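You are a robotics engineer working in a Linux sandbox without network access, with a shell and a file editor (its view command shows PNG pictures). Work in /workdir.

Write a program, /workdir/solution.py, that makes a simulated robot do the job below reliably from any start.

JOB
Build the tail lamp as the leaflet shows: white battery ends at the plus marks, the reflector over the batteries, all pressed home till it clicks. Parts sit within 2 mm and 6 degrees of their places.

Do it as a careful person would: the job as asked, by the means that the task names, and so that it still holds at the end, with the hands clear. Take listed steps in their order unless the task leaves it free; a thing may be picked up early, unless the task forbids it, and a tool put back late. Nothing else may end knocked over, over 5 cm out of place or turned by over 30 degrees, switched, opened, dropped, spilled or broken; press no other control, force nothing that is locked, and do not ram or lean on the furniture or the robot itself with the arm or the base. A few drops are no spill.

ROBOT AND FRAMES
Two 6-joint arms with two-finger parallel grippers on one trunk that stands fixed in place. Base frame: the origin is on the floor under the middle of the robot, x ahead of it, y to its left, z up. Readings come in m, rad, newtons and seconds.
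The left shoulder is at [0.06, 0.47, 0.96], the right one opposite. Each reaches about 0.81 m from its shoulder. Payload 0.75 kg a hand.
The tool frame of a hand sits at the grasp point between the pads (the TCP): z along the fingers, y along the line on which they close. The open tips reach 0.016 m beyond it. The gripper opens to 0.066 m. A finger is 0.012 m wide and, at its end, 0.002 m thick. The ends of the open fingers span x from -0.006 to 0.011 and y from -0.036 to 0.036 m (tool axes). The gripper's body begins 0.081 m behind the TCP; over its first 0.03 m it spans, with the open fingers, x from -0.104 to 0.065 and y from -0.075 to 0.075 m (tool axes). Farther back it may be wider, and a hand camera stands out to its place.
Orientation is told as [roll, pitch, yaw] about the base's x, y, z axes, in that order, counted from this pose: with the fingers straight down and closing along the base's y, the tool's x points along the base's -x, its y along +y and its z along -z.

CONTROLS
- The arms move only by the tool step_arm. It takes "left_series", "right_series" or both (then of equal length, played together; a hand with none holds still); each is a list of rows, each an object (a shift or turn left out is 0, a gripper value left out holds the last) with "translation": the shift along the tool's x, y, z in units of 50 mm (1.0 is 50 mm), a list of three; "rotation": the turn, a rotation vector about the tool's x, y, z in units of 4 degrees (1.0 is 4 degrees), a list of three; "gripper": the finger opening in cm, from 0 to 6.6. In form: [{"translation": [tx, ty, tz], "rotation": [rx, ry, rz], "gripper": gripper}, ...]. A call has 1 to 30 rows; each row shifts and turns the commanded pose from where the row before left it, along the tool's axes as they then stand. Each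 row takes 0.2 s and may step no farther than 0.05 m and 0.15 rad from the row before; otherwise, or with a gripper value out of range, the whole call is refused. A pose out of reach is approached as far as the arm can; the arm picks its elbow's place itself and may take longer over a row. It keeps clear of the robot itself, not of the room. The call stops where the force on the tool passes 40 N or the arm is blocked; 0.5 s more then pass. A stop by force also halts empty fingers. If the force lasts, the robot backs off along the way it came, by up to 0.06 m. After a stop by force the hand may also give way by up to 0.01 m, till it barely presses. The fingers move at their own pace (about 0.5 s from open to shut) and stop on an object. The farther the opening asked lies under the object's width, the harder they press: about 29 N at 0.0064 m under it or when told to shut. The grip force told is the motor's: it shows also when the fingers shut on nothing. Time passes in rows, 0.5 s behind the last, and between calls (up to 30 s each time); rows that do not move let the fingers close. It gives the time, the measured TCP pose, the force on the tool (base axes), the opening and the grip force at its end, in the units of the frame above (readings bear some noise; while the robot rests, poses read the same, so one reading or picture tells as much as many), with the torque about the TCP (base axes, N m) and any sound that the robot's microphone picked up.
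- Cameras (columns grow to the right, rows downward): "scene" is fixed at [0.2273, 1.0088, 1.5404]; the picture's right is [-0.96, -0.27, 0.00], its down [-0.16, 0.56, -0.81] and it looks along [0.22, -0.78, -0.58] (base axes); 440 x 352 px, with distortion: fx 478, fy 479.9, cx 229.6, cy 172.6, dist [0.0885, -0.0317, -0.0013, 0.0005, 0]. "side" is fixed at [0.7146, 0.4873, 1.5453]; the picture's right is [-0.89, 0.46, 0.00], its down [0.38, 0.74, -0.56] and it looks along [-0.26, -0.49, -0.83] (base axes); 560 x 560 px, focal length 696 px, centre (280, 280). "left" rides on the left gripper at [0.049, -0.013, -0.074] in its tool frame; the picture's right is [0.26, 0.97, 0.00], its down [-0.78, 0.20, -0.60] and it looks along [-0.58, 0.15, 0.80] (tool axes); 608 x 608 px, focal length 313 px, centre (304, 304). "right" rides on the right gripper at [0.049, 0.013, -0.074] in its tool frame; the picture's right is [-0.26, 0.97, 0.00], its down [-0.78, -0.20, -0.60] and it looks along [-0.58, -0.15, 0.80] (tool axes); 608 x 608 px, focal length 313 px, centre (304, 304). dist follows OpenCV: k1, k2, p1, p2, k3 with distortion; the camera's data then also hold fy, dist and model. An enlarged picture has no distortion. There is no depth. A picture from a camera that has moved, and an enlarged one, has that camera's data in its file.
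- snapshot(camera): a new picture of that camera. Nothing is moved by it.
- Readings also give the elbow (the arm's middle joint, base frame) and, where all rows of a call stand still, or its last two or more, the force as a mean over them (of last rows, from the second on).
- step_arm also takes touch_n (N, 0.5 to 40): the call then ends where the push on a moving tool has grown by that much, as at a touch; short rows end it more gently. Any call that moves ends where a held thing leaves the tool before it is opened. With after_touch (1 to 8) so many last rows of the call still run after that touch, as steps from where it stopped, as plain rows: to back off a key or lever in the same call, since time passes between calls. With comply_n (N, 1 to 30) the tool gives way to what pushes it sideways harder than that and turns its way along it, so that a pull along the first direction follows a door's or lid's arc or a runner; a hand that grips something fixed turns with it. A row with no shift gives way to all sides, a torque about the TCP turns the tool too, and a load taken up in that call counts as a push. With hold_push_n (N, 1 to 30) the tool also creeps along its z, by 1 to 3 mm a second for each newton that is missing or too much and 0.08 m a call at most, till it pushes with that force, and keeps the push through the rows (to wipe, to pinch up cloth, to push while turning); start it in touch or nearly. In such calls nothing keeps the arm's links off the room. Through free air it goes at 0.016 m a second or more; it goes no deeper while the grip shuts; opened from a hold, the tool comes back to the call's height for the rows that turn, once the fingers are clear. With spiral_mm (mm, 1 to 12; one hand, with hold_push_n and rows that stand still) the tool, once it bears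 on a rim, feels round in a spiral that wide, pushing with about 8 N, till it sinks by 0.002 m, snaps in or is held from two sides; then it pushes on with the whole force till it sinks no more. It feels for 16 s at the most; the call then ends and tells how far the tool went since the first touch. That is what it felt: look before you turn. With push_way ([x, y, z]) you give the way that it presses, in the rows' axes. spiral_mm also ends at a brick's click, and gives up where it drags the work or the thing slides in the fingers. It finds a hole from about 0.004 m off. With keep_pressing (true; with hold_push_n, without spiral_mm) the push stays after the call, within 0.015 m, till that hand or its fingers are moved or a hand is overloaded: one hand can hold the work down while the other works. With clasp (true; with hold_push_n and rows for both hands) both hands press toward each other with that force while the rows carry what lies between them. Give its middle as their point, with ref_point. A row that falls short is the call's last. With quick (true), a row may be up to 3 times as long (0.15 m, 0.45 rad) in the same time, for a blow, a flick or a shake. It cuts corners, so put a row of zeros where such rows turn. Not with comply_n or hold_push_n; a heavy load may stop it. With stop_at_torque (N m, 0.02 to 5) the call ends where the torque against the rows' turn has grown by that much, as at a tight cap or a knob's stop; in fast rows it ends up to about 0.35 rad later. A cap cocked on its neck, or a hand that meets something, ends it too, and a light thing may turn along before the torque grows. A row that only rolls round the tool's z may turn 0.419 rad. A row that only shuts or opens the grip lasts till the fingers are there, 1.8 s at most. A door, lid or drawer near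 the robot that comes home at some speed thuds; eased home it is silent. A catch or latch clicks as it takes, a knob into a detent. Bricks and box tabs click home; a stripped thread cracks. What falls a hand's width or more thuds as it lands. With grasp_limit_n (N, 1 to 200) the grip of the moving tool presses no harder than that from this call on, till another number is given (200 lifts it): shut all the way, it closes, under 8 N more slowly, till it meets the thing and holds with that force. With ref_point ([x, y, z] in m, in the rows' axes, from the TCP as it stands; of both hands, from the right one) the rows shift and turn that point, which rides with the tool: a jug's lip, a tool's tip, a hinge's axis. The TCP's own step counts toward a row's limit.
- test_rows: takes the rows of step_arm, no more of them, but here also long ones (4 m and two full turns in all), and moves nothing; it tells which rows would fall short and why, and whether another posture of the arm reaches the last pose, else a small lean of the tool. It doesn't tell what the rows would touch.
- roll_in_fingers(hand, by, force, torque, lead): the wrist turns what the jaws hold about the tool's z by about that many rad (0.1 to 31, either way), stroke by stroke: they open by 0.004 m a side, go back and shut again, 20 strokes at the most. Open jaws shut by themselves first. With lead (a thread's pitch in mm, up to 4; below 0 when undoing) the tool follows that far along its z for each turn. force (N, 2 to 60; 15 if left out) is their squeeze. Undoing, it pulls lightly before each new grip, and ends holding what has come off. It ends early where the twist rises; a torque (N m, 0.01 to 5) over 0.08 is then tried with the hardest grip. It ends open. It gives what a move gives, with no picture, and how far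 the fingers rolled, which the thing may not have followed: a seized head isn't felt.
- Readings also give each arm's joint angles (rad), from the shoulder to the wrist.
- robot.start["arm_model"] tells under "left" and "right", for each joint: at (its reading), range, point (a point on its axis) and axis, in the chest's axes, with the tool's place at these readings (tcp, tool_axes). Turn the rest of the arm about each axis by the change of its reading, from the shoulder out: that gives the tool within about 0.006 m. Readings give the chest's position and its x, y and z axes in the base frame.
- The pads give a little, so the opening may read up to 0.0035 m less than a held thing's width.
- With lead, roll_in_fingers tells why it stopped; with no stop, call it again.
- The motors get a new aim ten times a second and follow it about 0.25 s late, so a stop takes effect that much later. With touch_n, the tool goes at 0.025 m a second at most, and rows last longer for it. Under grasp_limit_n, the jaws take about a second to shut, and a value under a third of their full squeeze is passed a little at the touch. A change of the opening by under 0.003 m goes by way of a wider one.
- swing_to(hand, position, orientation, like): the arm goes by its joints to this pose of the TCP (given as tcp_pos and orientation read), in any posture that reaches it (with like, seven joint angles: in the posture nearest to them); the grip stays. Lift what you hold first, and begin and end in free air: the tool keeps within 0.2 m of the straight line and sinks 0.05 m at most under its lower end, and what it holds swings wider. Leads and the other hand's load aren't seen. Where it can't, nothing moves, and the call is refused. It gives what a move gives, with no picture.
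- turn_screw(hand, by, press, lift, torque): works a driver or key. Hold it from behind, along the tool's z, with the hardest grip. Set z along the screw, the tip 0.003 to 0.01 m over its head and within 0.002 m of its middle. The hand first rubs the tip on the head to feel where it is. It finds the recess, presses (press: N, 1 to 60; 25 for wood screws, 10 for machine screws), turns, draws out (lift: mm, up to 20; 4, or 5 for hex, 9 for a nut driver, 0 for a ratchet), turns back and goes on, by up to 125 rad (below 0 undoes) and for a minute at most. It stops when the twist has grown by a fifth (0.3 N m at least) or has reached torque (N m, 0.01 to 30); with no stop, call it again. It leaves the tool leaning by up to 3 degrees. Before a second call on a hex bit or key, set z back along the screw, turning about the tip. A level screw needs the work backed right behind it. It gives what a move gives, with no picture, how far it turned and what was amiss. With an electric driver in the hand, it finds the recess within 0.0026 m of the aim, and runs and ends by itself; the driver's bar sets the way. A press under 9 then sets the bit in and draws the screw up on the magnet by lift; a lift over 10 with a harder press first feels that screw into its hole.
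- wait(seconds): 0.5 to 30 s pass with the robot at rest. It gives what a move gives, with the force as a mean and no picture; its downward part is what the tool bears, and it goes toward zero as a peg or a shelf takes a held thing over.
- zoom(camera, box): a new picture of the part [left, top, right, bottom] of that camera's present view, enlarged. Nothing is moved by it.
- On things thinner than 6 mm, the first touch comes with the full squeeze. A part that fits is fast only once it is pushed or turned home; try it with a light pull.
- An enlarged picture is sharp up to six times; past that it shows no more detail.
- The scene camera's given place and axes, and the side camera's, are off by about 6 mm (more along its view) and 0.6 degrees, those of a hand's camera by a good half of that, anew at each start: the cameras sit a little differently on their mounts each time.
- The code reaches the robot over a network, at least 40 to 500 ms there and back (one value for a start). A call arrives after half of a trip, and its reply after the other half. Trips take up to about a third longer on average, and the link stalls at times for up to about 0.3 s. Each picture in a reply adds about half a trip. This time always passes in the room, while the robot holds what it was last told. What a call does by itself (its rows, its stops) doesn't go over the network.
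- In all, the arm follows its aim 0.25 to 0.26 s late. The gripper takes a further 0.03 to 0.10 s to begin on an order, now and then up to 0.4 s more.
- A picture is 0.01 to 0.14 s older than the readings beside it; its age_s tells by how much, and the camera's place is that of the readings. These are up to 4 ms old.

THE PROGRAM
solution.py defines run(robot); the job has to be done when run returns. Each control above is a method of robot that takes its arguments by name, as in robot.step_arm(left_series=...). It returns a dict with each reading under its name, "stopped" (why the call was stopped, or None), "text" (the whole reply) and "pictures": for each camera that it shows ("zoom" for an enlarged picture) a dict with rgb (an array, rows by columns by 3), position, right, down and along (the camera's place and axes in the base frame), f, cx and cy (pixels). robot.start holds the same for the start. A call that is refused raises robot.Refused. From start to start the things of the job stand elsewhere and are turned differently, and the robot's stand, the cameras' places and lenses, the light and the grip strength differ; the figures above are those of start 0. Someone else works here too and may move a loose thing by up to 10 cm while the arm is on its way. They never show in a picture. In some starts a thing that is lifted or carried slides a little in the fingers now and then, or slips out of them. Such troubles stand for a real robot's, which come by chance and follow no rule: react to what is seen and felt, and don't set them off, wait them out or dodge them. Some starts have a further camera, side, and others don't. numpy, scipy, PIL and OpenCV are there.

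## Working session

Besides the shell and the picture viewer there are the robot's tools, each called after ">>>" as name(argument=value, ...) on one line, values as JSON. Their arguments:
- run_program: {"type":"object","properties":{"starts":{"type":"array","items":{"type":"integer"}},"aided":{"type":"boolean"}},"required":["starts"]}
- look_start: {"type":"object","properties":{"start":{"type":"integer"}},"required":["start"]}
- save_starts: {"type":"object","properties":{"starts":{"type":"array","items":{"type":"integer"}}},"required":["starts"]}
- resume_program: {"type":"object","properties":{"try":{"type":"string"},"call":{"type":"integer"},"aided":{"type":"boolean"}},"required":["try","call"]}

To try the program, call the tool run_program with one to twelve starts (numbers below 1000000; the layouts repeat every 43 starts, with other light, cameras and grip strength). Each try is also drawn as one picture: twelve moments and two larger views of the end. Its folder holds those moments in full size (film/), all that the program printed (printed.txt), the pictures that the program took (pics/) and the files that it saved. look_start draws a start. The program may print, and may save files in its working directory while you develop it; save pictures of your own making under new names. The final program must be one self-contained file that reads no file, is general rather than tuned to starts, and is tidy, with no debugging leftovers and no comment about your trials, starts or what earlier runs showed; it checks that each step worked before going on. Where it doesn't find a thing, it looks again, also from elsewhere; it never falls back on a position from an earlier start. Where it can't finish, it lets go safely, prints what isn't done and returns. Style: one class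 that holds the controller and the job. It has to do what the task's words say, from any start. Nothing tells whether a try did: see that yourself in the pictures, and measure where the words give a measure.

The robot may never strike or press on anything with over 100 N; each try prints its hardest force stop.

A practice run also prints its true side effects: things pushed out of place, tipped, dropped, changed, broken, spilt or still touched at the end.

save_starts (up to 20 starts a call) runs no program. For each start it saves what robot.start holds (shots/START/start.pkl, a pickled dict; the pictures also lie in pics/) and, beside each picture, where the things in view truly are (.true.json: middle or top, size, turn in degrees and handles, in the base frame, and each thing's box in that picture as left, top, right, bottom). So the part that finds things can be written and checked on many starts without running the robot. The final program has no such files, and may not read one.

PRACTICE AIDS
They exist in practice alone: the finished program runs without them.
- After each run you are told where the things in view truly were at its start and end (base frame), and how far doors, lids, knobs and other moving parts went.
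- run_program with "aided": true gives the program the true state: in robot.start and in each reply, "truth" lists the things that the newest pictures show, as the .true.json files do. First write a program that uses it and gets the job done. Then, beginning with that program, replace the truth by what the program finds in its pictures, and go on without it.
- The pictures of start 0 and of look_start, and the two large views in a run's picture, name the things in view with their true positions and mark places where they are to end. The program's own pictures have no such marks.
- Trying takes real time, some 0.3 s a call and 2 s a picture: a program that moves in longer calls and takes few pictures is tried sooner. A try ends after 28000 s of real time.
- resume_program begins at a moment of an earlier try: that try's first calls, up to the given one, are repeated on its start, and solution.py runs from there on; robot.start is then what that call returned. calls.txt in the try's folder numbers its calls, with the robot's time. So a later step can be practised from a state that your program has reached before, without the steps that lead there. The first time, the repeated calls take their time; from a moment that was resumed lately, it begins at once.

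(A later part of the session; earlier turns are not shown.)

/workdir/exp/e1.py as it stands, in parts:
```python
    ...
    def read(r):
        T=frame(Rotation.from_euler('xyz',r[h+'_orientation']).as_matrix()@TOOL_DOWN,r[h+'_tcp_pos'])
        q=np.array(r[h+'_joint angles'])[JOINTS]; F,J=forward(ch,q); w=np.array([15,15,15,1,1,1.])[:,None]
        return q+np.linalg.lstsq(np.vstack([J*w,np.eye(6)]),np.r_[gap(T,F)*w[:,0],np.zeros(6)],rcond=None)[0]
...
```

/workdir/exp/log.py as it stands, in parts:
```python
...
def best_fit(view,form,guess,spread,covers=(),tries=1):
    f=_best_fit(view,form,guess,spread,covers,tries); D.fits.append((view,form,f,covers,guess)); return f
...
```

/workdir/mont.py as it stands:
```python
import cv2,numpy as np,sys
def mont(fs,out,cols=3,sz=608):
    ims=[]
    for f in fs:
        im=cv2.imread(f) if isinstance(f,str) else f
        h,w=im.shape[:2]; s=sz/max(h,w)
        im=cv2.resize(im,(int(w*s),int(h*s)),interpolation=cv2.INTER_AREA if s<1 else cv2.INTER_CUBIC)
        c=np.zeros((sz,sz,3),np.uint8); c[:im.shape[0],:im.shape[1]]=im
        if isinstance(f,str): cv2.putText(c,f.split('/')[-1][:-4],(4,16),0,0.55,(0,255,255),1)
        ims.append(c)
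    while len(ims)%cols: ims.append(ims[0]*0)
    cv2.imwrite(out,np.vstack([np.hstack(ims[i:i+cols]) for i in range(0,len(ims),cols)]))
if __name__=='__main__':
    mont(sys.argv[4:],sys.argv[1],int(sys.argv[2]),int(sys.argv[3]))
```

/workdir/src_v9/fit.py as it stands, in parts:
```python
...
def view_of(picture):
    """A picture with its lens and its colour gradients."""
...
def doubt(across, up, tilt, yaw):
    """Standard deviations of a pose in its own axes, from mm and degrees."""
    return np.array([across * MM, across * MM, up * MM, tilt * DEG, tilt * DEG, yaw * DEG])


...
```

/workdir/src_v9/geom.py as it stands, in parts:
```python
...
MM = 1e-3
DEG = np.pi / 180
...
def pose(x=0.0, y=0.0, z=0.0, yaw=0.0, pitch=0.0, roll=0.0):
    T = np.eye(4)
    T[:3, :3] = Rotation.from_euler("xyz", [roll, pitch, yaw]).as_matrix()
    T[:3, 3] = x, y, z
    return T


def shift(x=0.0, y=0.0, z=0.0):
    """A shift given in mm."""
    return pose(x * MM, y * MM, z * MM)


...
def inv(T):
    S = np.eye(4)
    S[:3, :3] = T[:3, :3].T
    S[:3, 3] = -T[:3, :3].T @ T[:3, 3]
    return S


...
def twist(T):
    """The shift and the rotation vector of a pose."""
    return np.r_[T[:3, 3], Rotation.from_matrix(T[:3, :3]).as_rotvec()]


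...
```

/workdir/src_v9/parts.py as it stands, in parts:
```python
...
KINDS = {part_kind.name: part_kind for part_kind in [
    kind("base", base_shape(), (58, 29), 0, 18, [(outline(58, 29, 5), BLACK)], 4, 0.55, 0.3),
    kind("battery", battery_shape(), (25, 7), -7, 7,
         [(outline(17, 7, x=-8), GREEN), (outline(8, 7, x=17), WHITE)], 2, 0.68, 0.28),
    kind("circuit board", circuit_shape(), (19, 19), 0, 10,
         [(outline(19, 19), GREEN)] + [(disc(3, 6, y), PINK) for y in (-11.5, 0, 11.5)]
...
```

```bash
cd /workdir; for s in 1 7 8; do echo == $s; sed -n '/TAKE_BACK/,$p' runs/033_start$s/log.txt | grep -E "sight mirror|cand|SURVEY" | head -14| cut -c1-260; done; python3 mont.py v/a.png 4 450 $(for s in 1 7 8; do n=$(grep TAKE_BACK runs/033_start$s/log.txt | awk '{print $1}'); ls runs/033_start$s/d*sight_mirror* | awk -v n=$n -F/ '{if (substr($3,2,4)+0>n) print}' | head -4; done); ls runs/033_start1/pics | head -3;  ls runs/033_start1/pics | wc -l
```

```text
== 1
 253   sight mirror block far False 0.21/256[6.4 0.4 5.8 0.1 0.4 2.3] 0.23/214[-1.8  2.   0.7 -1.1  0.1 -5.9] 0.32/257[ 6.5  0.8 -4.9 -3.2 -5.1  4. ] (339 34 753.0 3°)
 255   sight mirror block far False 0.26/217[-8.6  0.   3.7  1.3 -0.2  0.3] 0.31/257[-2.2  4.5  1.7  0.  -2.8  9.1] 0.31/249[ 0.   0.4  3.1 -8.1 -0.2 -0. ] (339 34 753.0 3°)
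 261   cand mirror block 0.47/250 0.48/250 | 
 269   cand mirror block 0.39/249 0.50/249 | mirr(338 43 732.0 9°)1.02/0.50
 274   cand mirror block 0.16/270 0.16/270 0.04/236 0.27/191 0.24/161 0.37/167 | 
 277   cand mirror block 0.20/270 0.28/273 | 
 277 SURVEY mirror block(338 43 732.0 9°) table 739.2 clock 592.2
 283   sight mirror block far True 0.22/270[-4.3 -3.   0.1  3.4 -0.3 -5.3] 0.09/271[-2.7  2.2 -1.6 -0.2 -0.2 -1.9] 0.41/257[ -1.5  -3.4  -2.3 -14.7 -22.7  -4.6] (343 50 731.9 -175°)
 290   sight mirror block far False 0.10/270[ 0.4 -3.3 -1.1  0.1 -1.1  0.4] 0.18/243[ 0.4 -2.9  0.7  0.8  2.   4.8] 0.32/234[ -1.3   0.2  -3.7   2.  -14.2  -0.7] (343 50 731.9 5°)
 292   sight mirror block far False 0.12/270[ 3.3 -1.6 -0.7  0.4 -0.9 -1.9] 0.22/249[-5.5 -4.   1.   0.6 -0.1  5. ] 0.35/249[ 1.   0.   6.2  0.7 10.5 -0.1] (343 50 731.9 5°)
 299   cand mirror block 0.48/250 0.48/250 0.24/249 0.28/249 | mirr(341 18 711.5 9°)0.87/0.48
 307   cand mirror block 0.39/249 0.50/249 | 
 311   cand mirror block 0.16/270 0.17/270 0.04/230 0.30/174 | 
 314   cand mirror block 0.19/270 0.28/273 | 
== 7
 244   sight mirror block far False 0.27/237[-5.2 -5.2  3.8  0.7 -0.1  0.3] 0.18/270[-3.5  0.1 -0.2  0.4  1.   4.6] 0.34/249[-3.4 -0.5  0.5 -4.4 17.2  1. ] (363 -30 753.7 -101°)
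 246   sight mirror block far False 0.25/230[-4.9 -5.4  6.7  0.4  1.   0.3] 0.25/259[-7.2 -0.7 -1.1 -0.   4.9  4.9] 0.26/255[-0.1 -0.  -0.1 -0.2  0.7  0. ] (363 -30 753.7 -101°)
 253   cand mirror block 0.18/270 0.25/270 | 
 256   cand mirror block 0.40/249 0.58/249 | mirr(368 -26 757.4 80°)0.95/0.58
 266   cand mirror block 0.17/270 0.17/270 0.19/270 0.22/270 0.45/249 0.45/249 | 
 269   cand mirror block 0.21/270 0.21/270 | 
 269 SURVEY mirror block(368 -26 757.4 80°) table 739.6 clock 541.3
 274   sight mirror block far True 0.67/270[ 2.   0.9  1.  -0.1 -8.7  0. ] 0.19/270[-1.8 -1.3 -4.3  0.6  0.4  4.5] 0.68/270[ 0.1 -0.   0.1 -0.  -0.6 -0.1] (369 -27 759.2 -100°)
 277   sight mirror block near True 0.63/270[-0.7  1.6  0.3  0.1 -0.   0.3] 0.63/270[-0.  0. -0.  0.  0.  0.] (370 -27 759.2 -100°)
== 8
 234   sight mirror block far False 0.32/229[ 7.7  0.  -0.5  0.2 -3.2 -0.1] 0.21/234[-10.3   1.5  -0.2  -0.2   3.   -0.5] 0.36/227[ 0.5 -0.1 -0.7 -0.5  7.4  0.1] (441 239 754.5 120°)
 236   sight mirror block far False 0.34/227[ 7.9  0.3  1.3  0.   2.8 -0.2] 0.17/257[-5.3  1.3 -1.1 -0.3 -0.5 -1. ] 0.26/249[ 1.   0.5  0.9  2.9 -1.7 -0.2] (441 239 754.5 120°)
 247   cand mirror block 0.27/257 0.27/272 0.16/231 0.35/166 | 
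 253   cand mirror block 0.11/270 0.14/270 0.25/270 0.25/270 0.11/270 0.12/270 | 
 257   cand mirror block 0.15/270 0.15/270 0.16/270 0.24/273 | 
 262   cand mirror block 0.18/270 0.18/270 | 
 265   cand mirror block 0.09/270 0.10/270 | 
 268   cand mirror block 0.13/270 0.20/270 | 
 275   cand mirror block 0.17/248 0.37/272 0.17/272 0.25/271 | 
 282   cand mirror block 0.13/250 0.15/272 0.33/211 0.33/211 0.12/272 0.17/247 | 
 293   cand mirror block 0.27/229 0.31/249 0.13/270 0.13/270 0.24/249 0.33/249 | 
 298   cand mirror block 0.14/270 0.14/270 0.17/270 0.31/258 | 
 302   cand mirror block 0.16/270 0.25/272 0.25/224 0.38/209 | 
 311   cand mirror block 0.18/270 0.34/230 | 
000_left.json
000_left.png
000_right.json
468
```

View /workdir/v/a.png

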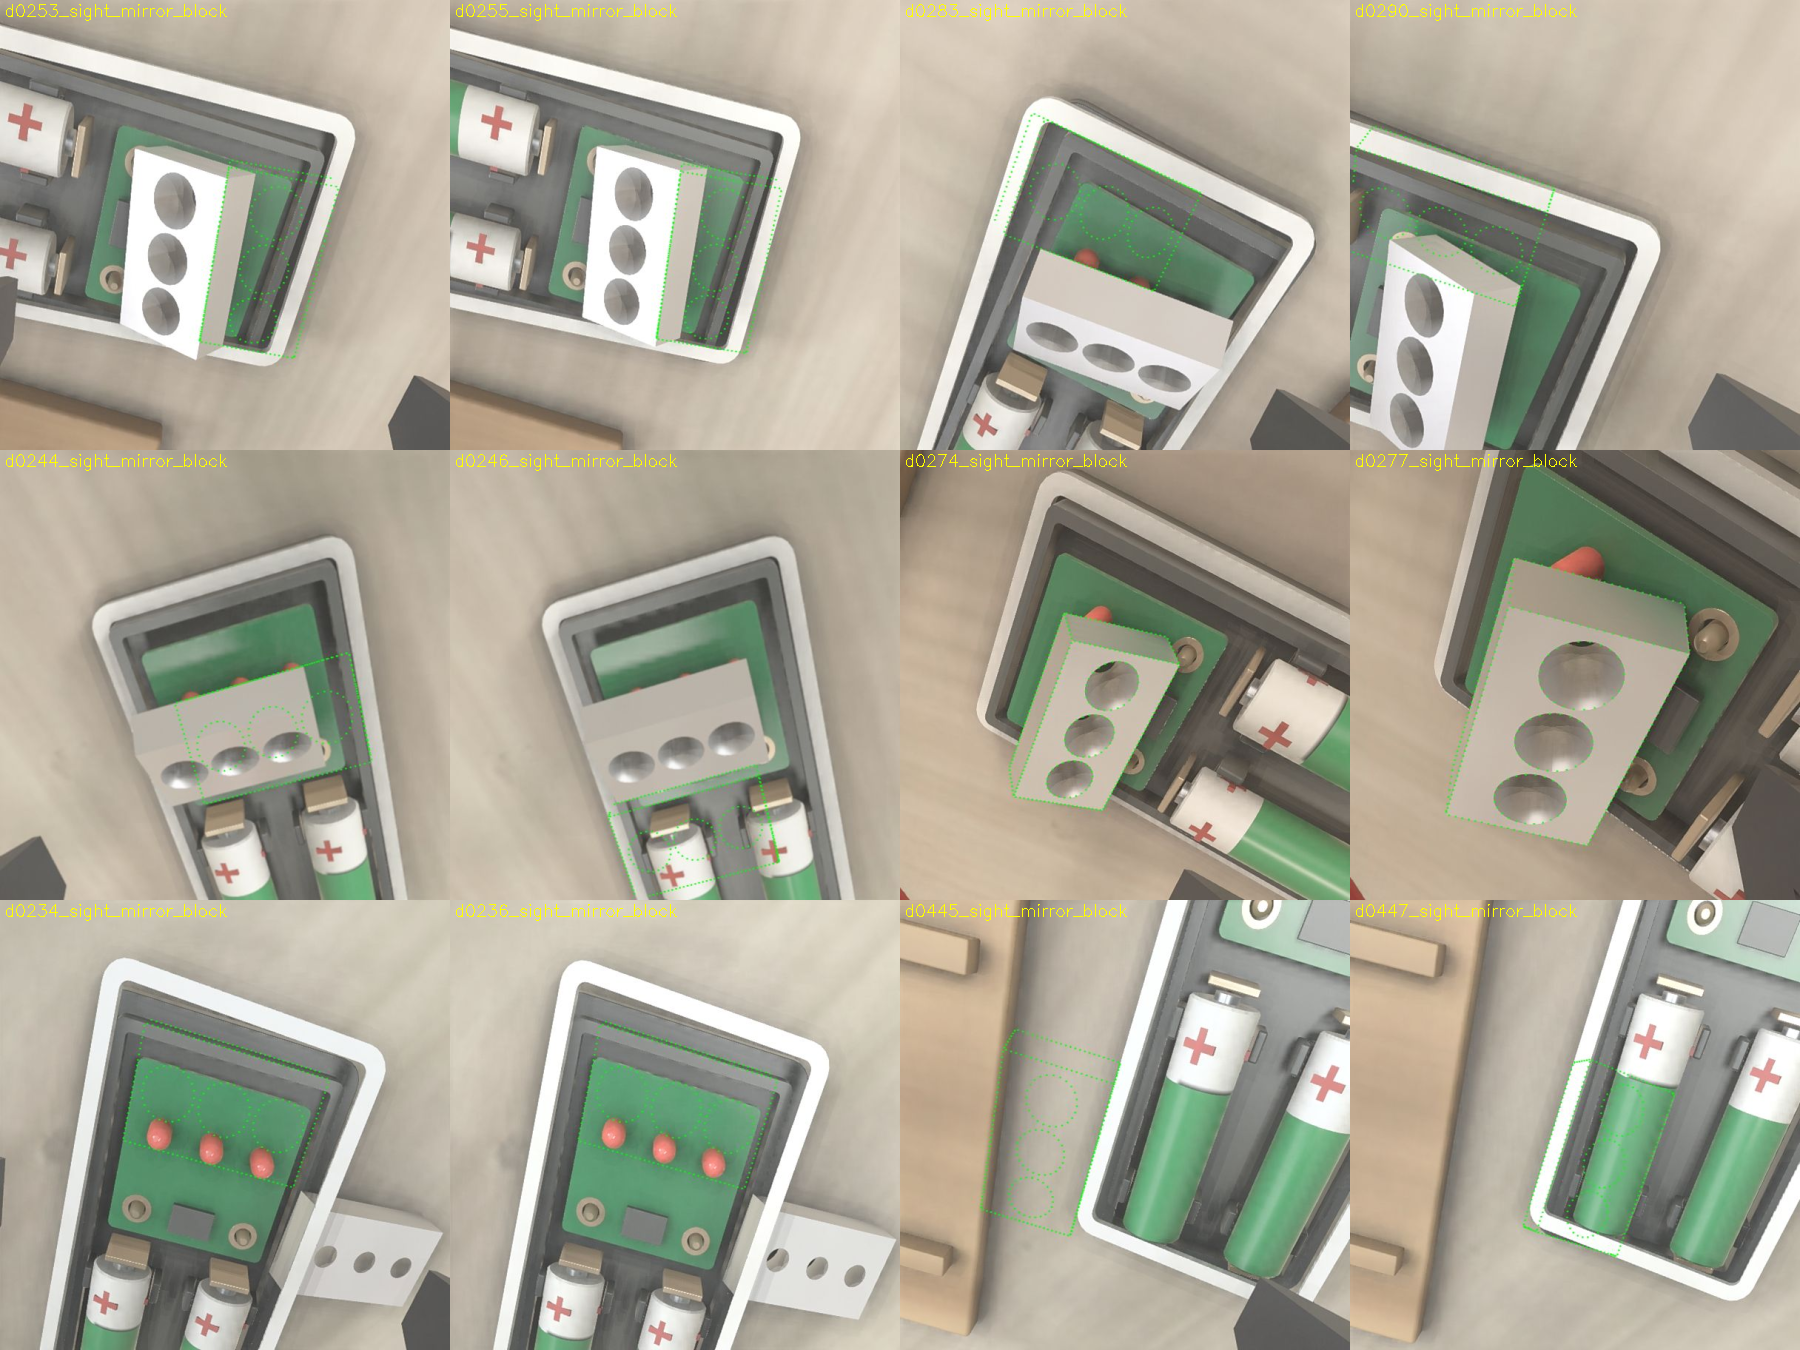

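```bash
cd /workdir; ls runs/0{2,3}*/log.txt | wc -l; for f in runs/0{2,3}*/log.txt; do grep -A3 "held thing left" $f | grep Trouble | sed "s|^|$(basename $(dirname $f)) |"; done | awk '{print $4}' | sort | uniq -c; for f in runs/0{2,3}*/log.txt; do grep -A3 "held thing left" $f | grep -E "Trouble.*(mirror|refl|lens|seal)" | sed "s|^|$(basename $(dirname $f)) |"; done; ls runs/033_start1/pics | sed -n 150,165p; cat runs/033_start1/pics/$(ls runs/033_start1/pics | grep zoom.json | head -1); grep -n -E "zoom|snapshot" runs/033_start1/calls.txt | grep -E ":(253|255) "
```

```text
88
      3 base
      5 battery
      2 circuit
      3 lens
      3 reflector
      3 seal
026_start19 Trouble: the reflector is not in the fingers.
027_start20 Trouble: the seal is not in the fingers.
027_start22 Trouble: the lens is not in the fingers.
028_start17 Trouble: the seal is not in the fingers.
028_start24 Trouble: the lens is not in the fingers.
028_start30 Trouble: the lens is not in the fingers.
030_start61 Trouble: the seal is not in the fingers.
030_start65 Trouble: the reflector is not in the fingers.
030_start65 Trouble: the reflector is not in the fingers.
211_zoom.png
216_zoom.json
216_zoom.png
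221_zoom.json
221_zoom.png
229_zoom.json
229_zoom.png
231_left.json
231_left.png
235_zoom.json
235_zoom.png
239_zoom.json
239_zoom.png
244_zoom.json
244_zoom.png
248_zoom.json
{"position": [0.2589, 0.1595, 1.1404], "right": [-0.2567, 0.9664, -0.0053], "down": [0.8075, 0.2175, 0.5484], "along": [0.5312, 0.1365, -0.8362], "f": 1002.6, "cx": -19.2, "cy": 972.8, "age_s": 0.114}253:253 559.1 s zoom
255:255 561.4 s zoom
```

```bash
cd /workdir; cat > t23.py <<'E'
import sys,json,time; sys.path.insert(0,'src')
from job import *
from PIL import Image
def load(run,n):
    p=json.load(open(f'runs/{run}/pics/{n}_zoom.json')); p['rgb']=np.array(Image.open(f'runs/{run}/pics/{n}_zoom.png').convert('RGB')); return view_of(p)
def guess_of(v,z,yaw):
    ray=v.read[:3,:3]@np.r_[(v.size/2-v.centre)/v.f,1]; o=v.read[:3,3]; p=o+ray*(z+5*MM-o[2])/ray[2]
    return inv(v.read)@pose(p[0],p[1],z,yaw*DEG)
K=KINDS['mirror block']
for run,n,z,yaw in [('033_start1',253,.753,3),('033_start1',255,.753,3),('033_start7',244,.753,-101),('033_start7',246,.753,-101),('033_start8',234,.753,120),('033_start8',236,.753,120),('033_start8',445,.753,27),('033_start6',270,.753,-101)]:
    try: v=load(run,n)
    except Exception as e: print(e); continue
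    g=guess_of(v,z,yaw); out=[]
    for sp,tries in [(doubt(12,8,25,20),60),(doubt(12,8,25,20),200),(doubt(10,6,25,25),400)]:
        t=time.time(); f=best_fit(v,K.form,g@shift(z=4),sp,[],tries); f2=best_fit(v,K.form,f.T,doubt(3,5,10,5),[],24)
        out.append('%.2f>%.2f %s %.1fs'%(f.score,f2.score,np.round(twist(inv(g)@f2.T)/np.array([MM]*3+[DEG]*3)),time.time()-t))
    print(run,n,' | '.join(out))
E
python3 t23.py
```

```text
[Errno 2] No such file or directory: 'runs/033_start1/pics/253_zoom.json'
[Errno 2] No such file or directory: 'runs/033_start1/pics/255_zoom.json'
[Errno 2] No such file or directory: 'runs/033_start7/pics/244_zoom.json'
[Errno 2] No such file or directory: 'runs/033_start7/pics/246_zoom.json'
[Errno 2] No such file or directory: 'runs/033_start8/pics/234_zoom.json'
[Errno 2] No such file or directory: 'runs/033_start8/pics/236_zoom.json'
033_start8 445 0.43>0.43 [-12. -10.   6.  -1. -17.  -0.] 0.9s | 0.43>0.43 [-12. -10.   6.  -1. -17.  -0.] 2.5s | 0.43>0.43 [-11.  -6.   2. -51. -16.  -8.] 5.0s
[Errno 2] No such file or directory: 'runs/033_start6/pics/270_zoom.json'
```

```bash
cd /workdir; python3 - <<'E'
s=open('t23.py').read()
s=s.replace("def load(run,n):\n","""def load(run,n):
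    import glob
    calls=[int(l.split()[0]) for l in open(f'runs/{run}/calls.txt') if l.split()[-1]=='zoom']
    n=sorted(glob.glob(f'runs/{run}/pics/*_zoom.json'))[calls.index(n)].split('/')[-1].split('_')[0]
""")
open('t23.py','w').write(s)
E
python3 t23.py
```

```text
033_start1 253 0.43>0.43 [-7. -5. 12. -0. -4. 10.] 1.0s | 0.43>0.43 [-7. -5. 12. -0. -4. 10.] 2.6s | 0.42>0.43 [-7. -5. 12. -0. -4. 10.] 4.9s
033_start1 255 0.80>0.80 [ -3.  -5.   7.   1. -34.  10.] 1.0s | 0.80>0.80 [ -3.  -5.   7.   1. -34.  10.] 2.6s | 0.80>0.80 [ -3.  -5.   7.   1. -34.  10.] 4.9s
033_start7 244 0.55>0.55 [ -9.   2.   9.  -1. -32.   1.] 1.1s | 0.55>0.55 [ -9.   2.   9.  -1. -32.   1.] 2.7s | 0.55>0.55 [ -9.   2.   9.  -1. -32.   1.] 5.3s
033_start7 246 0.51>0.51 [ -8.   2.   9.  -1. -32.   1.] 1.2s | 0.51>0.51 [ -8.   2.   9.  -1. -32.   1.] 2.9s | 0.51>0.51 [ -8.   2.   9.  -1. -32.   1.] 5.4s
033_start8 234 0.36>0.36 [ 3.  1. -0. -3.  7. -3.] 1.1s | 0.36>0.36 [ 4.  2.  2.  3.  2. -4.] 2.7s | 0.36>0.36 [ 4.  2.  2.  3.  2. -4.] 4.8s
033_start8 236 0.36>0.26 [ 2.  1.  7.  2. 11. -3.] 1.0s | 0.35>0.35 [ 4.  8.  1.  7.  4. -4.] 2.7s | 0.39>0.39 [ 3.  2. -2.  2.  4. -3.] 5.2s
033_start8 445 0.42>0.43 [  6.  -0.  10. -15.   4.  -1.] 1.0s | 0.42>0.43 [  6.  -0.  10. -15.   4.  -1.] 2.8s | 0.42>0.43 [  6.  -0.  10. -15.   4.  -1.] 5.3s
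270 is not in list
```

```bash
cd /workdir; sed -n '/ 496 MOVE/,/ 540 /p' runs/033_start8/log.txt | cut -c1-220 | head -50; sed -n '/ 370 MOVE/,/ 508 MOVE/p' runs/033_start1/log.txt | cut -c1-220 | grep -vE "   home" | head -60
```

```text
 496 MOVE mirror block left x0 yaw0 lean8 heel0 w37 from (468 179 723.5 -150°) to None clock 936.8
 498   sight base far True 0.44/1523[-0.  -0.2 -0.1 -0.3 -0.1  0.2] 0.44/1523[ 3.1 -0.9 -0.2 -0.4  0.1 -0.1] (459 208 740.4 120°)
 500   sight mirror block far True 0.27/238[ 1.4  1.8 -0.1 -0.2 -1.   0.7] 0.29/229[-0.4 -3.6  2.2  0.6 -0.5 -0.7] 0.44/250[-5.5  4.7  7.2  5.6 13.8 -0.8] (468 171 733.0 -151°)
 511    home False 10 [ 1.  -6.  -5.2 -0.6 -0.1 -0.1] q3 1.60
 512   sight mirror block near True 0.22/270[ 2.1 -1.2 -2.7 -0.3  0.1 -0.7] 0.41/243[-1.4  0.7  4.8  4.3  0.5 -1.8] 0.42/243[ 0.   0.1  0.   0.6 -0.  -0.4] (464 160 737.8 -152°)
 513    grip 51.0 -> 51.2
 523    home False 10 [ 2.8  6.4  4.4  0.9  0.5 -0.7] q3 1.49
 524       tip [466.1 165.3 749.8] F [-4.3  4.9 14.4]
 532    home True 8 [ 2.8 -0.5 -2.7 -1.   0.1 -0.3] q3 1.50
 533    grip 0.0 -> 50.5
Trouble: the fingers didn't close on the mirror block.
 535    grip 58.5 -> 58.7
 536       tip [456.8 157.8 764.2] F [ 3.7 -3.  -6.3]
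 536 MOVE mirror block left x0 yaw-90 lean-0 heel0 w22 from (464 160 737.8 -152°) to None clock 1060.5
 539   sight base far False 0.08/1374[ 7.7  7.5 -4.9 -2.  -0.3 -0.4] 0.11/1353[ 3.7  4.9 -0.2  2.8  1.   2.1] (459 208 740.5 120°)
 541   sight base far False 0.08/1564[-0.1  5.5  3.8 -0.1 -1.6  0.8] 0.08/1524[ 2.6 -3.6 -4.3  0.5 -0.6 -0.8] (459 208 740.5 120°)
Trouble: the base is not where it was.
 543    grip 73.4 -> 65.4
 544       tip [436.6 241.6 876.1] F [ 1.2 -0.4 -6.5]
 548   cand base 0.13/1445 0.11/1472 0.14/1571 | 
 551   cand base 0.08/1529 0.11/1523 0.13/1630 | 
 556   cand base 0.09/1528 0.09/1442 0.10/1433 0.12/1542 0.11/1550 0.14/1473 0.10/1547 0.09/1617 0.10/1547 | 
 577   cand base 0.10/1550 0.12/1623 0.12/1672 0.10/1588 0.12/1591 0.12/1559 0.15/1428 0.13/1389 0.13/1629 | 
 582   cand base 0.07/1509 0.09/1527 0.12/1602 0.07/1481 0.07/1494 0.11/1535 0.03/1308 0.02/1273 0.03/1274 | 
 585   cand base 0.14/1438 0.12/1670 0.14/1618 | 
 590   cand base 0.09/1510 0.09/1507 0.11/1563 0.05/1484 0.06/1502 0.09/1625 0.11/1607 0.11/1570 0.11/1513 | 
 595   cand base 0.10/1439 0.10/1564 0.13/1670 0.10/1508 0.12/1582 0.12/1587 0.15/1427 0.12/1465 0.15/1537 | 
 599   cand base 0.09/1527 0.12/1485 0.12/1484 0.14/1547 0.13/1629 0.15/1557 | 
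 604   cand base 0.11/1583 0.11/1624 0.13/1582 0.09/1453 0.09/1451 0.09/1500 0.04/1434 0.06/1450 0.10/1563 | 
 625   cand base 0.10/1756 0.13/1639 0.13/1644 0.08/1570 0.11/1616 0.11/1605 0.14/1391 0.15/1502 0.15/1513 | 
 629   cand base 0.12/1575 0.13/1628 0.14/1583 0.04/1561 0.07/1543 0.12/1504 | 
 632   cand base 0.15/1439 0.13/1516 0.15/1611 | 
 636   cand base 0.09/1496 0.11/1629 0.11/1686 0.11/1599 0.09/1608 0.11/1481 | 
 636 SURVEY baseNone table 740.4 clock 1308.1
Giving up: not found: base.
 638    grip 73.4 -> 65.4
 639       tip [ 449.   260.7 1032.1] F [ 3.3 -1.9 -2.7]
Not done: mirror block, seal, lens, reflector.
 640 END clock 1325.7
 370 MOVE mirror block left x0 yaw90 lean-8 heel0 w22 from (337 33 761.9 9°) to None clock 762.4
 372   sight base far True 0.35/1362[-0.7  0.4 -0.5 -0.4  0.1 -0.1] 0.35/1362[ 2.3 -0.6 -0.5 -0.5 -0.   2.3] (305 33 738.7 2°)
 374   sight mirror block far True 0.81/223[-1.6  2.1 -1.5  0.1 -0.1 -0.2] 0.31/214[-3.6  1.8  3.1 -1.9 -4.  -5.8] 0.81/223[-0. -0. -0.  0. -0. -0.] (337 35 759.8 9°)
 375   seat_seen 0.42/729[ 0.2  0.5 -0.1  0.   0.1  0. ] 0.25/225[ 1.5  0.2  1.3 -2.1  1.   0.8] 0.26/234[-0.7  0.1  0.2 -2.  -0.1  0.8] 0.26/239[-1.1 -0.   0.8 -2.1  0.1  0.9] OFF None
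 379   sight mirror block near True 0.69/215[-0.2  0.4 -0.5  0.1 -0.   0.1] 0.69/256[-0.4  0.   0.2 -0.1  2.5 -0. ] (336 36 759.2 9°)
 380    grip 36.0 -> 35.9
 384       tip [335.4  35.4 765.7] F [-4.4 10.   7.6]
 385    grip 0.0 -> 20.8
 387   held 0.51/184[ 0.3 -0.9  0.7  0.1 -2.9 -0.1] width 20.8
 387   holds_fast False 
 389   cmp 0.76/184[ 0.   0.1 -0.   0.  -0.  -0. ] 0.35/933[ 1.3 -0.3 -0.2  0.1  0.   0.6] REL [-3.1  1.1 20.9  0.3 -0.1 -0.4]
 395   cmp 0.76/184[-0. -0.  0.  0. -0. -0.] 0.36/944[-0.   0.1  0.  -0.   0.1 -0. ] REL [ 0.2 -1.5 12.2  0.   0.2  0.1]
 396       rel [-1.2  1.1  4.1  0.7  0.7  0. ] F [-5.7  9.1  2.6] want [ 0.  14.6  0.   0.   0.   0. ] got [-0.3 14.1  2.4  0.4 -3.  -1.4]
 396   lowered [-1.2  1.1  4.1]
 397       rel [ 1.8 -1.7  3.7 -0.1  0.   0.1] F [ 3.2 -3.6 -0.6] want [  0.8  -1.7  16.4  -4.3 -30.6   3. ] got [ -0.9   0.9  -2.1  -3.7 -15.7   1.9]
 398   cmp 0.78/184[-0. -0. -0. -0.  0. -0.] 0.35/870[ 2.  -1.1 -0.1 -0.1  0.  -0.2] REL [-0.2 -0.5  3.8 -0.  -0.   0.2]
 399    bear 10 z 752.1 [-5.3  7.7 11.7]
 401   seat_seen 0.42/872[-0.9  1.5  0.2 -1.8  0.3  2.8] 0.32/194[-0.1  1.1  1.5 -2.9  0.5 -1.8] 0.70/185[-0.3 -3.2 -3.4  2.6  0.2 -2. ] 0.34/189[-1.2 -1.6 -2.   0.7 -0.2 -0.7] OFF None
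 403   left lamp True 0.39/927[-0.3 -0.1 -0.5 -0.5  0.5  0.1] 0.30/889[ 0.5  0.5 -3.8 -0.9 -0.1 -0. ]
 404   cmp 0.77/184[ 0.  -0.1 -0.2 -0.1 -0.  -0.1] 0.38/939[-0.5  0.2 -1.  -0.4  0.4  0.1] REL [ 0.3 -4.6 16.3  3.4  0.  -2.1]
 408   cmp 0.79/184[-0.  -0.  -0.1 -0.1  0.  -0.1] 0.34/897[ 0.4 -1.3  0.6 -0.7 -0.3 -0.1] REL [-0.2 -0.   9.9  0.7  0.3  0.1]
 409       rel [0.1 0.3 9.7 0.9 0.4 0.1] F [-0.7  2.2  6.8] want [ 0.  10.4  0.   0.   0.   0. ] got [-0.5  2.1 -3.2 -0.8  3.7  0.1]
 409   lowered [0.1 0.3 9.7]
 410   cmp 0.79/184[ 0.  -0.  -0.  -0.1  0.  -0. ] 0.40/876[ 0.1 -0.2  0.6 -1.9  0.   0.1] REL [ 0.1 -0.3  9.2  2.7  0.4 -0. ]
 412   left lamp True 0.41/949[-0.2  0.3 -0.7  0.3  0.1  0. ] 0.35/910[ 0.5  1.6 -3.2 -1.  -0.   0.1]
 413   cmp 0.79/184[-0.  -0.  -0.1 -0.1  0.  -0. ] 0.40/956[-0.4  0.6 -1.1  0.2  0.   0. ] REL [ 1.6 -2.3 21.9  2.5  0.2 -0.1]
 422   cmp 0.79/184[-0.  0.  0. -0.  0. -0.] 0.35/903[ 0.1 -0.7  0.6 -0.9 -0.2  0.1] REL [ 0.2 -0.4 10.3  0.9  0.7 -0.2]
 423       rel [ 0.1 -0.3  9.8  1.1  0.8 -0.2] F [-5.3  8.9  7.3] want [ 0.  11.1  0.   0.   0.   0. ] got [-0.2  4.4 -6.7  0.5  6.8 -0.9]
 423   lowered [ 0.1 -0.3  9.8]
 424   cmp 0.78/184[-0.  0.  0. -0.  0.  0.] 0.39/900[ 0.2 -0.1  0.3 -1.1 -0.3 -0. ] REL [ 0.1 -0.6  9.3  2.2  1.2 -0.2]
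 426   left lamp True 0.42/968[-0.4  0.1 -0.2  0.3  0.8  0. ] 0.34/959[ 1.5  3.  -2.5 -0.7 -0.1 -0.1]
 427   cmp 0.77/184[ 0. -0. -0.  0.  0. -0.] 0.39/977[-0.5  0.3 -0.3  0.2  0.7 -0. ] REL [ 0.3 -3.9 21.   1.9  0.6 -0.1]
 432   cmp 0.78/184[-0.  0. -0. -0.  0.  0.] 0.37/929[ 0.1 -0.9 -0.6 -0.7 -0.2 -0. ] REL [ 1.4 -1.5 12.   0.8  0.   0. ]
 434   cmp 0.77/184[-0.  0.  0. -0.  0.  0.] 0.38/983[ 0.1  0.6  0.3 -0.2 -0.1  0.1] REL [ 1.5 -3.7 12.6  0.8  0.2  0.4]
 437   cmp 0.78/184[ 0. -0. -0.  0.  0. -0.] 0.36/935[-0.  -0.7 -0.5 -0.5  0.2 -0.1] REL [ 0.3 -1.5 11.9  0.7 -0.2  0.2]
 448   cmp 0.77/184[-0. -0.  0. -0.  0.  0.] 0.36/946[-0.  -0.2 -0.5 -0.4 -0.  -0.1] REL [ 0.8 -1.9 12.7  0.7  0.2  0.1]
 451   cmp 0.77/184[-0.  0.  0. -0.  0.  0.] 0.36/970[ 0.1 -0.3 -0.4 -0.4 -0.5  0. ] REL [ 0.8 -2.8 13.3  0.4  0.4  0.2]
 452       rel [ 0.7 -1.7 10.7  0.5  0.5  0.3] F [-2.7  4.3  7.2] want [ 0.  16.9  0.   0.   0.   0. ] got [-0.8  5.4 -0.4  1.  -1.4 -0.8]
 452   lowered [ 0.7 -1.7 10.7]
 453   cmp 0.77/184[ 0. -0. -0.  0.  0. -0.] 0.37/947[ 0.1  0.6  0.8 -0.3 -0.7  0.1] REL [ 1.  -2.5  9.5  0.9  1.3  0.1]
 455   left lamp True 0.37/1000[-0.6  2.9  1.  -0.1  0.5  1.9] 0.35/986[ 1.1  2.4 -2.1 -1.   0.6  1.6]
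 456   cmp 0.75/184[ 0.  0. -0.  0.  0.  0.] 0.32/982[-0.9  1.4 -0.2 -0.4  1.  -0.5] 0.35/1008[-0.8  3.2  0.7  0.1  0.6  1.9] REL [ 1.  -6.6 19.1  1.4  0.7 -1.5]
 463   cmp 0.76/185[-0.  0.  0.  0.  0.  0.] 0.30/902[-1.7 -2.   0.3 -0.7  0.1 -0.5] 0.35/885[ 0.  -2.   2.6 -1.5  0.3 -0.5] REL [ 0.6  0.3  9.5  1.5 -0.4  0.7]
 467   cmp 0.71/184[-0.  0.  0.  0.  0.  0.] 0.35/938[ 0.1  0.1  0.4 -0.4 -0.  -0.1] REL [ 1.  -2.2 11.7  0.2 -0.4  0.1]
 468       rel [-0.3 -1.6  7.9  0.1 -0.   0.2] F [-2.2  1.7  3.9] want [ 0. 14.  0.  0.  0.  0.] got [-0.1  6.5  2.3  7.3 -7.2 -3.1]
 468   lowered [-0.3 -1.6  7.9]
 469   cmp 0.73/185[ 0. -0. -0.  0.  0. -0.] 0.36/915[-0.1  0.  -0.6 -0.8 -0.4  0.1] REL [-0.1 -2.   8.3  0.9  0.4  0.1]
 471   left lamp True 0.38/992[-0.4  0.8  0.1  0.7  0.2  0.3] 0.36/980[ 1.8  1.8 -3.4 -0.8 -0.4 -0. ]
 472   cmp 0.72/185[-0.  0. -0. -0.  0.  0.] 0.36/990[-0.6  1.3 -0.5  0.7  0.3  0.3] REL [-0.4 -4.2 18.3  0.6  0.3  0.1]
 476   cmp 0.71/185[ 0.  0. -0.  0.  0.  0.] 0.31/885[ 0.3 -1.   0.  -0.3 -0.  -0.3] 0.32/882[ 0.4 -1.1  0.1 -0.6 -0.1 -0.2] REL [-0.5  1.1 11.8  0.5  0.3  0.8]
 479   cmp 0.70/184[-0.  0.  0.  0.  0. -0.] 0.31/878[ 0.1 -0.3  0.1 -0.1 -0.1 -0.1] 0.31/874[ 0.2 -0.3  0.5 -0.8 -0.1 -0. ] REL [-0.1  0.5 10.8  1.   0.4 -0.3]
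 480       rel [-1.   1.6  8.9  1.3  0.6 -0.3] F [-0.9  1.7  6.2] want [ 0.  12.2  0.   0.   0.   0. ] got [ 0.5  5.2 -2.1  0.9  3.6  0.2]
 480   lowered [-1.   1.6  8.9]
 481   cmp 0.73/185[ 0. -0.  0. -0.  0.  0.] 0.38/791[-0.2 -0.3 -1.  -1.6 -0.7  0.2] REL [-0.4  1.1  9.4  2.9  1.4 -0.5]
 483   left lamp True 0.38/917[-0.2  0.9  0.8  0.9  0.5  0.1] 0.38/897[ 2.5  1.7 -0.9 -0.5 -0.6  0. ]
 484   cmp 0.72/185[-0.  0. -0.  0. -0. -0.] 0.37/911[-0.3  1.1  0.7  0.3  0.4  0.2] REL [-1.3 -1.  18.7  3.1  1.2 -0.6]
 491   cmp 0.65/185[-0. -0.  0. -0.  0. -0.] 0.36/992[ 0.2 -0.7 -0.5 -0.5  0.2  0.1] REL [ 1.2 -4.2 13.3  0.2 -0.3 -0.1]
 492       rel [-1.3 -0.3  5.1  0.8  0.3  0.3] F [-3.3  3.5  3.2] want [ 0.  17.1  0.   0.   0.   0. ] got [ 0.5 17.3  0.4  7.1 -3.4 -0.6]
 492   lowered [-1.3 -0.3  5.1]
 493       rel [-0.  -3.8  3.2 -0.3  0.3  0. ] F [-1.1  2.   8.9] want [ -1.3   9.    1.7   3.3 -25.2  -8.8] got [ -2.2   3.2  -0.3  11.7 -19.5 -14.2]
```

```bash
cd /workdir; python3 - <<'E'
import glob,re,numpy as np
S={}
for f in sorted(glob.glob('runs/03*/log.txt')+glob.glob('runs/02[6-9]*/log.txt')):
    c=[]
    for l in open(f):
        if 'TAKE_BACK' in l: break
        m=re.search(r'sight (.*) (far|near) True',l)
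        if m: S.setdefault((m[1],m[2]),[]).append(max(map(float,re.findall(r'(\d\.\d\d)/\d+\[',l))))
        if 'cand mirror' in l: c+=list(map(float,re.findall(r'°\)\d\.\d\d/(\d\.\d\d)',l)))
        if 'SURVEY' in l and c: S.setdefault(('mirror','cand'),[]).append(max(c)); c=[]
for k,v in sorted(S.items()): print(k,len(v),np.sort(v)[:8],np.median(v))
E
```

```text
('base', 'far') 886 [0.32 0.32 0.33 0.33 0.35 0.35 0.37 0.37] 0.49
('base', 'near') 138 [0.32 0.37 0.37 0.38 0.39 0.39 0.39 0.4 ] 0.47
('battery', 'far') 189 [0.37 0.38 0.38 0.38 0.39 0.39 0.4  0.4 ] 0.49
('battery', 'near') 181 [0.34 0.36 0.37 0.37 0.38 0.38 0.39 0.39] 0.47
('circuit board', 'far') 101 [0.51 0.52 0.53 0.53 0.53 0.53 0.53 0.54] 0.59
('circuit board', 'near') 99 [0.51 0.51 0.51 0.52 0.52 0.52 0.52 0.53] 0.58
('lens', 'far') 144 [0.53 0.53 0.54 0.54 0.55 0.55 0.55 0.55] 0.62
('lens', 'near') 99 [0.49 0.53 0.53 0.54 0.54 0.54 0.54 0.54] 0.6
('mirror', 'cand') 73 [0.59 0.6  0.62 0.63 0.64 0.64 0.64 0.65] 0.72
('mirror block', 'far') 113 [0.54 0.55 0.56 0.56 0.56 0.57 0.58 0.58] 0.71
('mirror block', 'near') 92 [0.48 0.49 0.49 0.5  0.5  0.5  0.51 0.51] 0.63
('overturned circuit board', 'far') 10 [0.35 0.48 0.55 0.56 0.59 0.6  0.61 0.62] 0.595
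('overturned circuit board', 'near') 6 [0.54 0.56 0.6  0.6  0.6  0.66] 0.6
('overturned mirror block', 'far') 1 [0.71] 0.71
('overturned mirror block', 'near') 1 [0.67] 0.67
('reflector', 'far') 75 [0.56 0.58 0.58 0.58 0.58 0.59 0.59 0.59] 0.65
('reflector', 'near') 75 [0.55 0.55 0.55 0.57 0.57 0.57 0.58 0.58] 0.63
('seal', 'far') 101 [0.43 0.44 0.46 0.48 0.48 0.51 0.52 0.52] 0.68
('seal', 'near') 96 [0.43 0.45 0.46 0.46 0.5  0.51 0.51 0.51] 0.635
('standing mirror block', 'far') 35 [0.44 0.45 0.45 0.45 0.46 0.47 0.49 0.51] 0.57
('standing mirror block', 'near') 10 [0.4  0.43 0.45 0.48 0.49 0.51 0.54 0.59] 0.5
('upright circuit board', 'far') 4 [0.57 0.6  0.62 0.66] 0.61
('upright circuit board', 'near') 4 [0.55 0.56 0.59 0.61] 0.575
('upright mirror block', 'far') 30 [0.53 0.56 0.6  0.6  0.61 0.61 0.61 0.62] 0.68
('upright mirror block', 'near') 16 [0.42 0.54 0.55 0.56 0.56 0.58 0.59 0.59] 0.595
```

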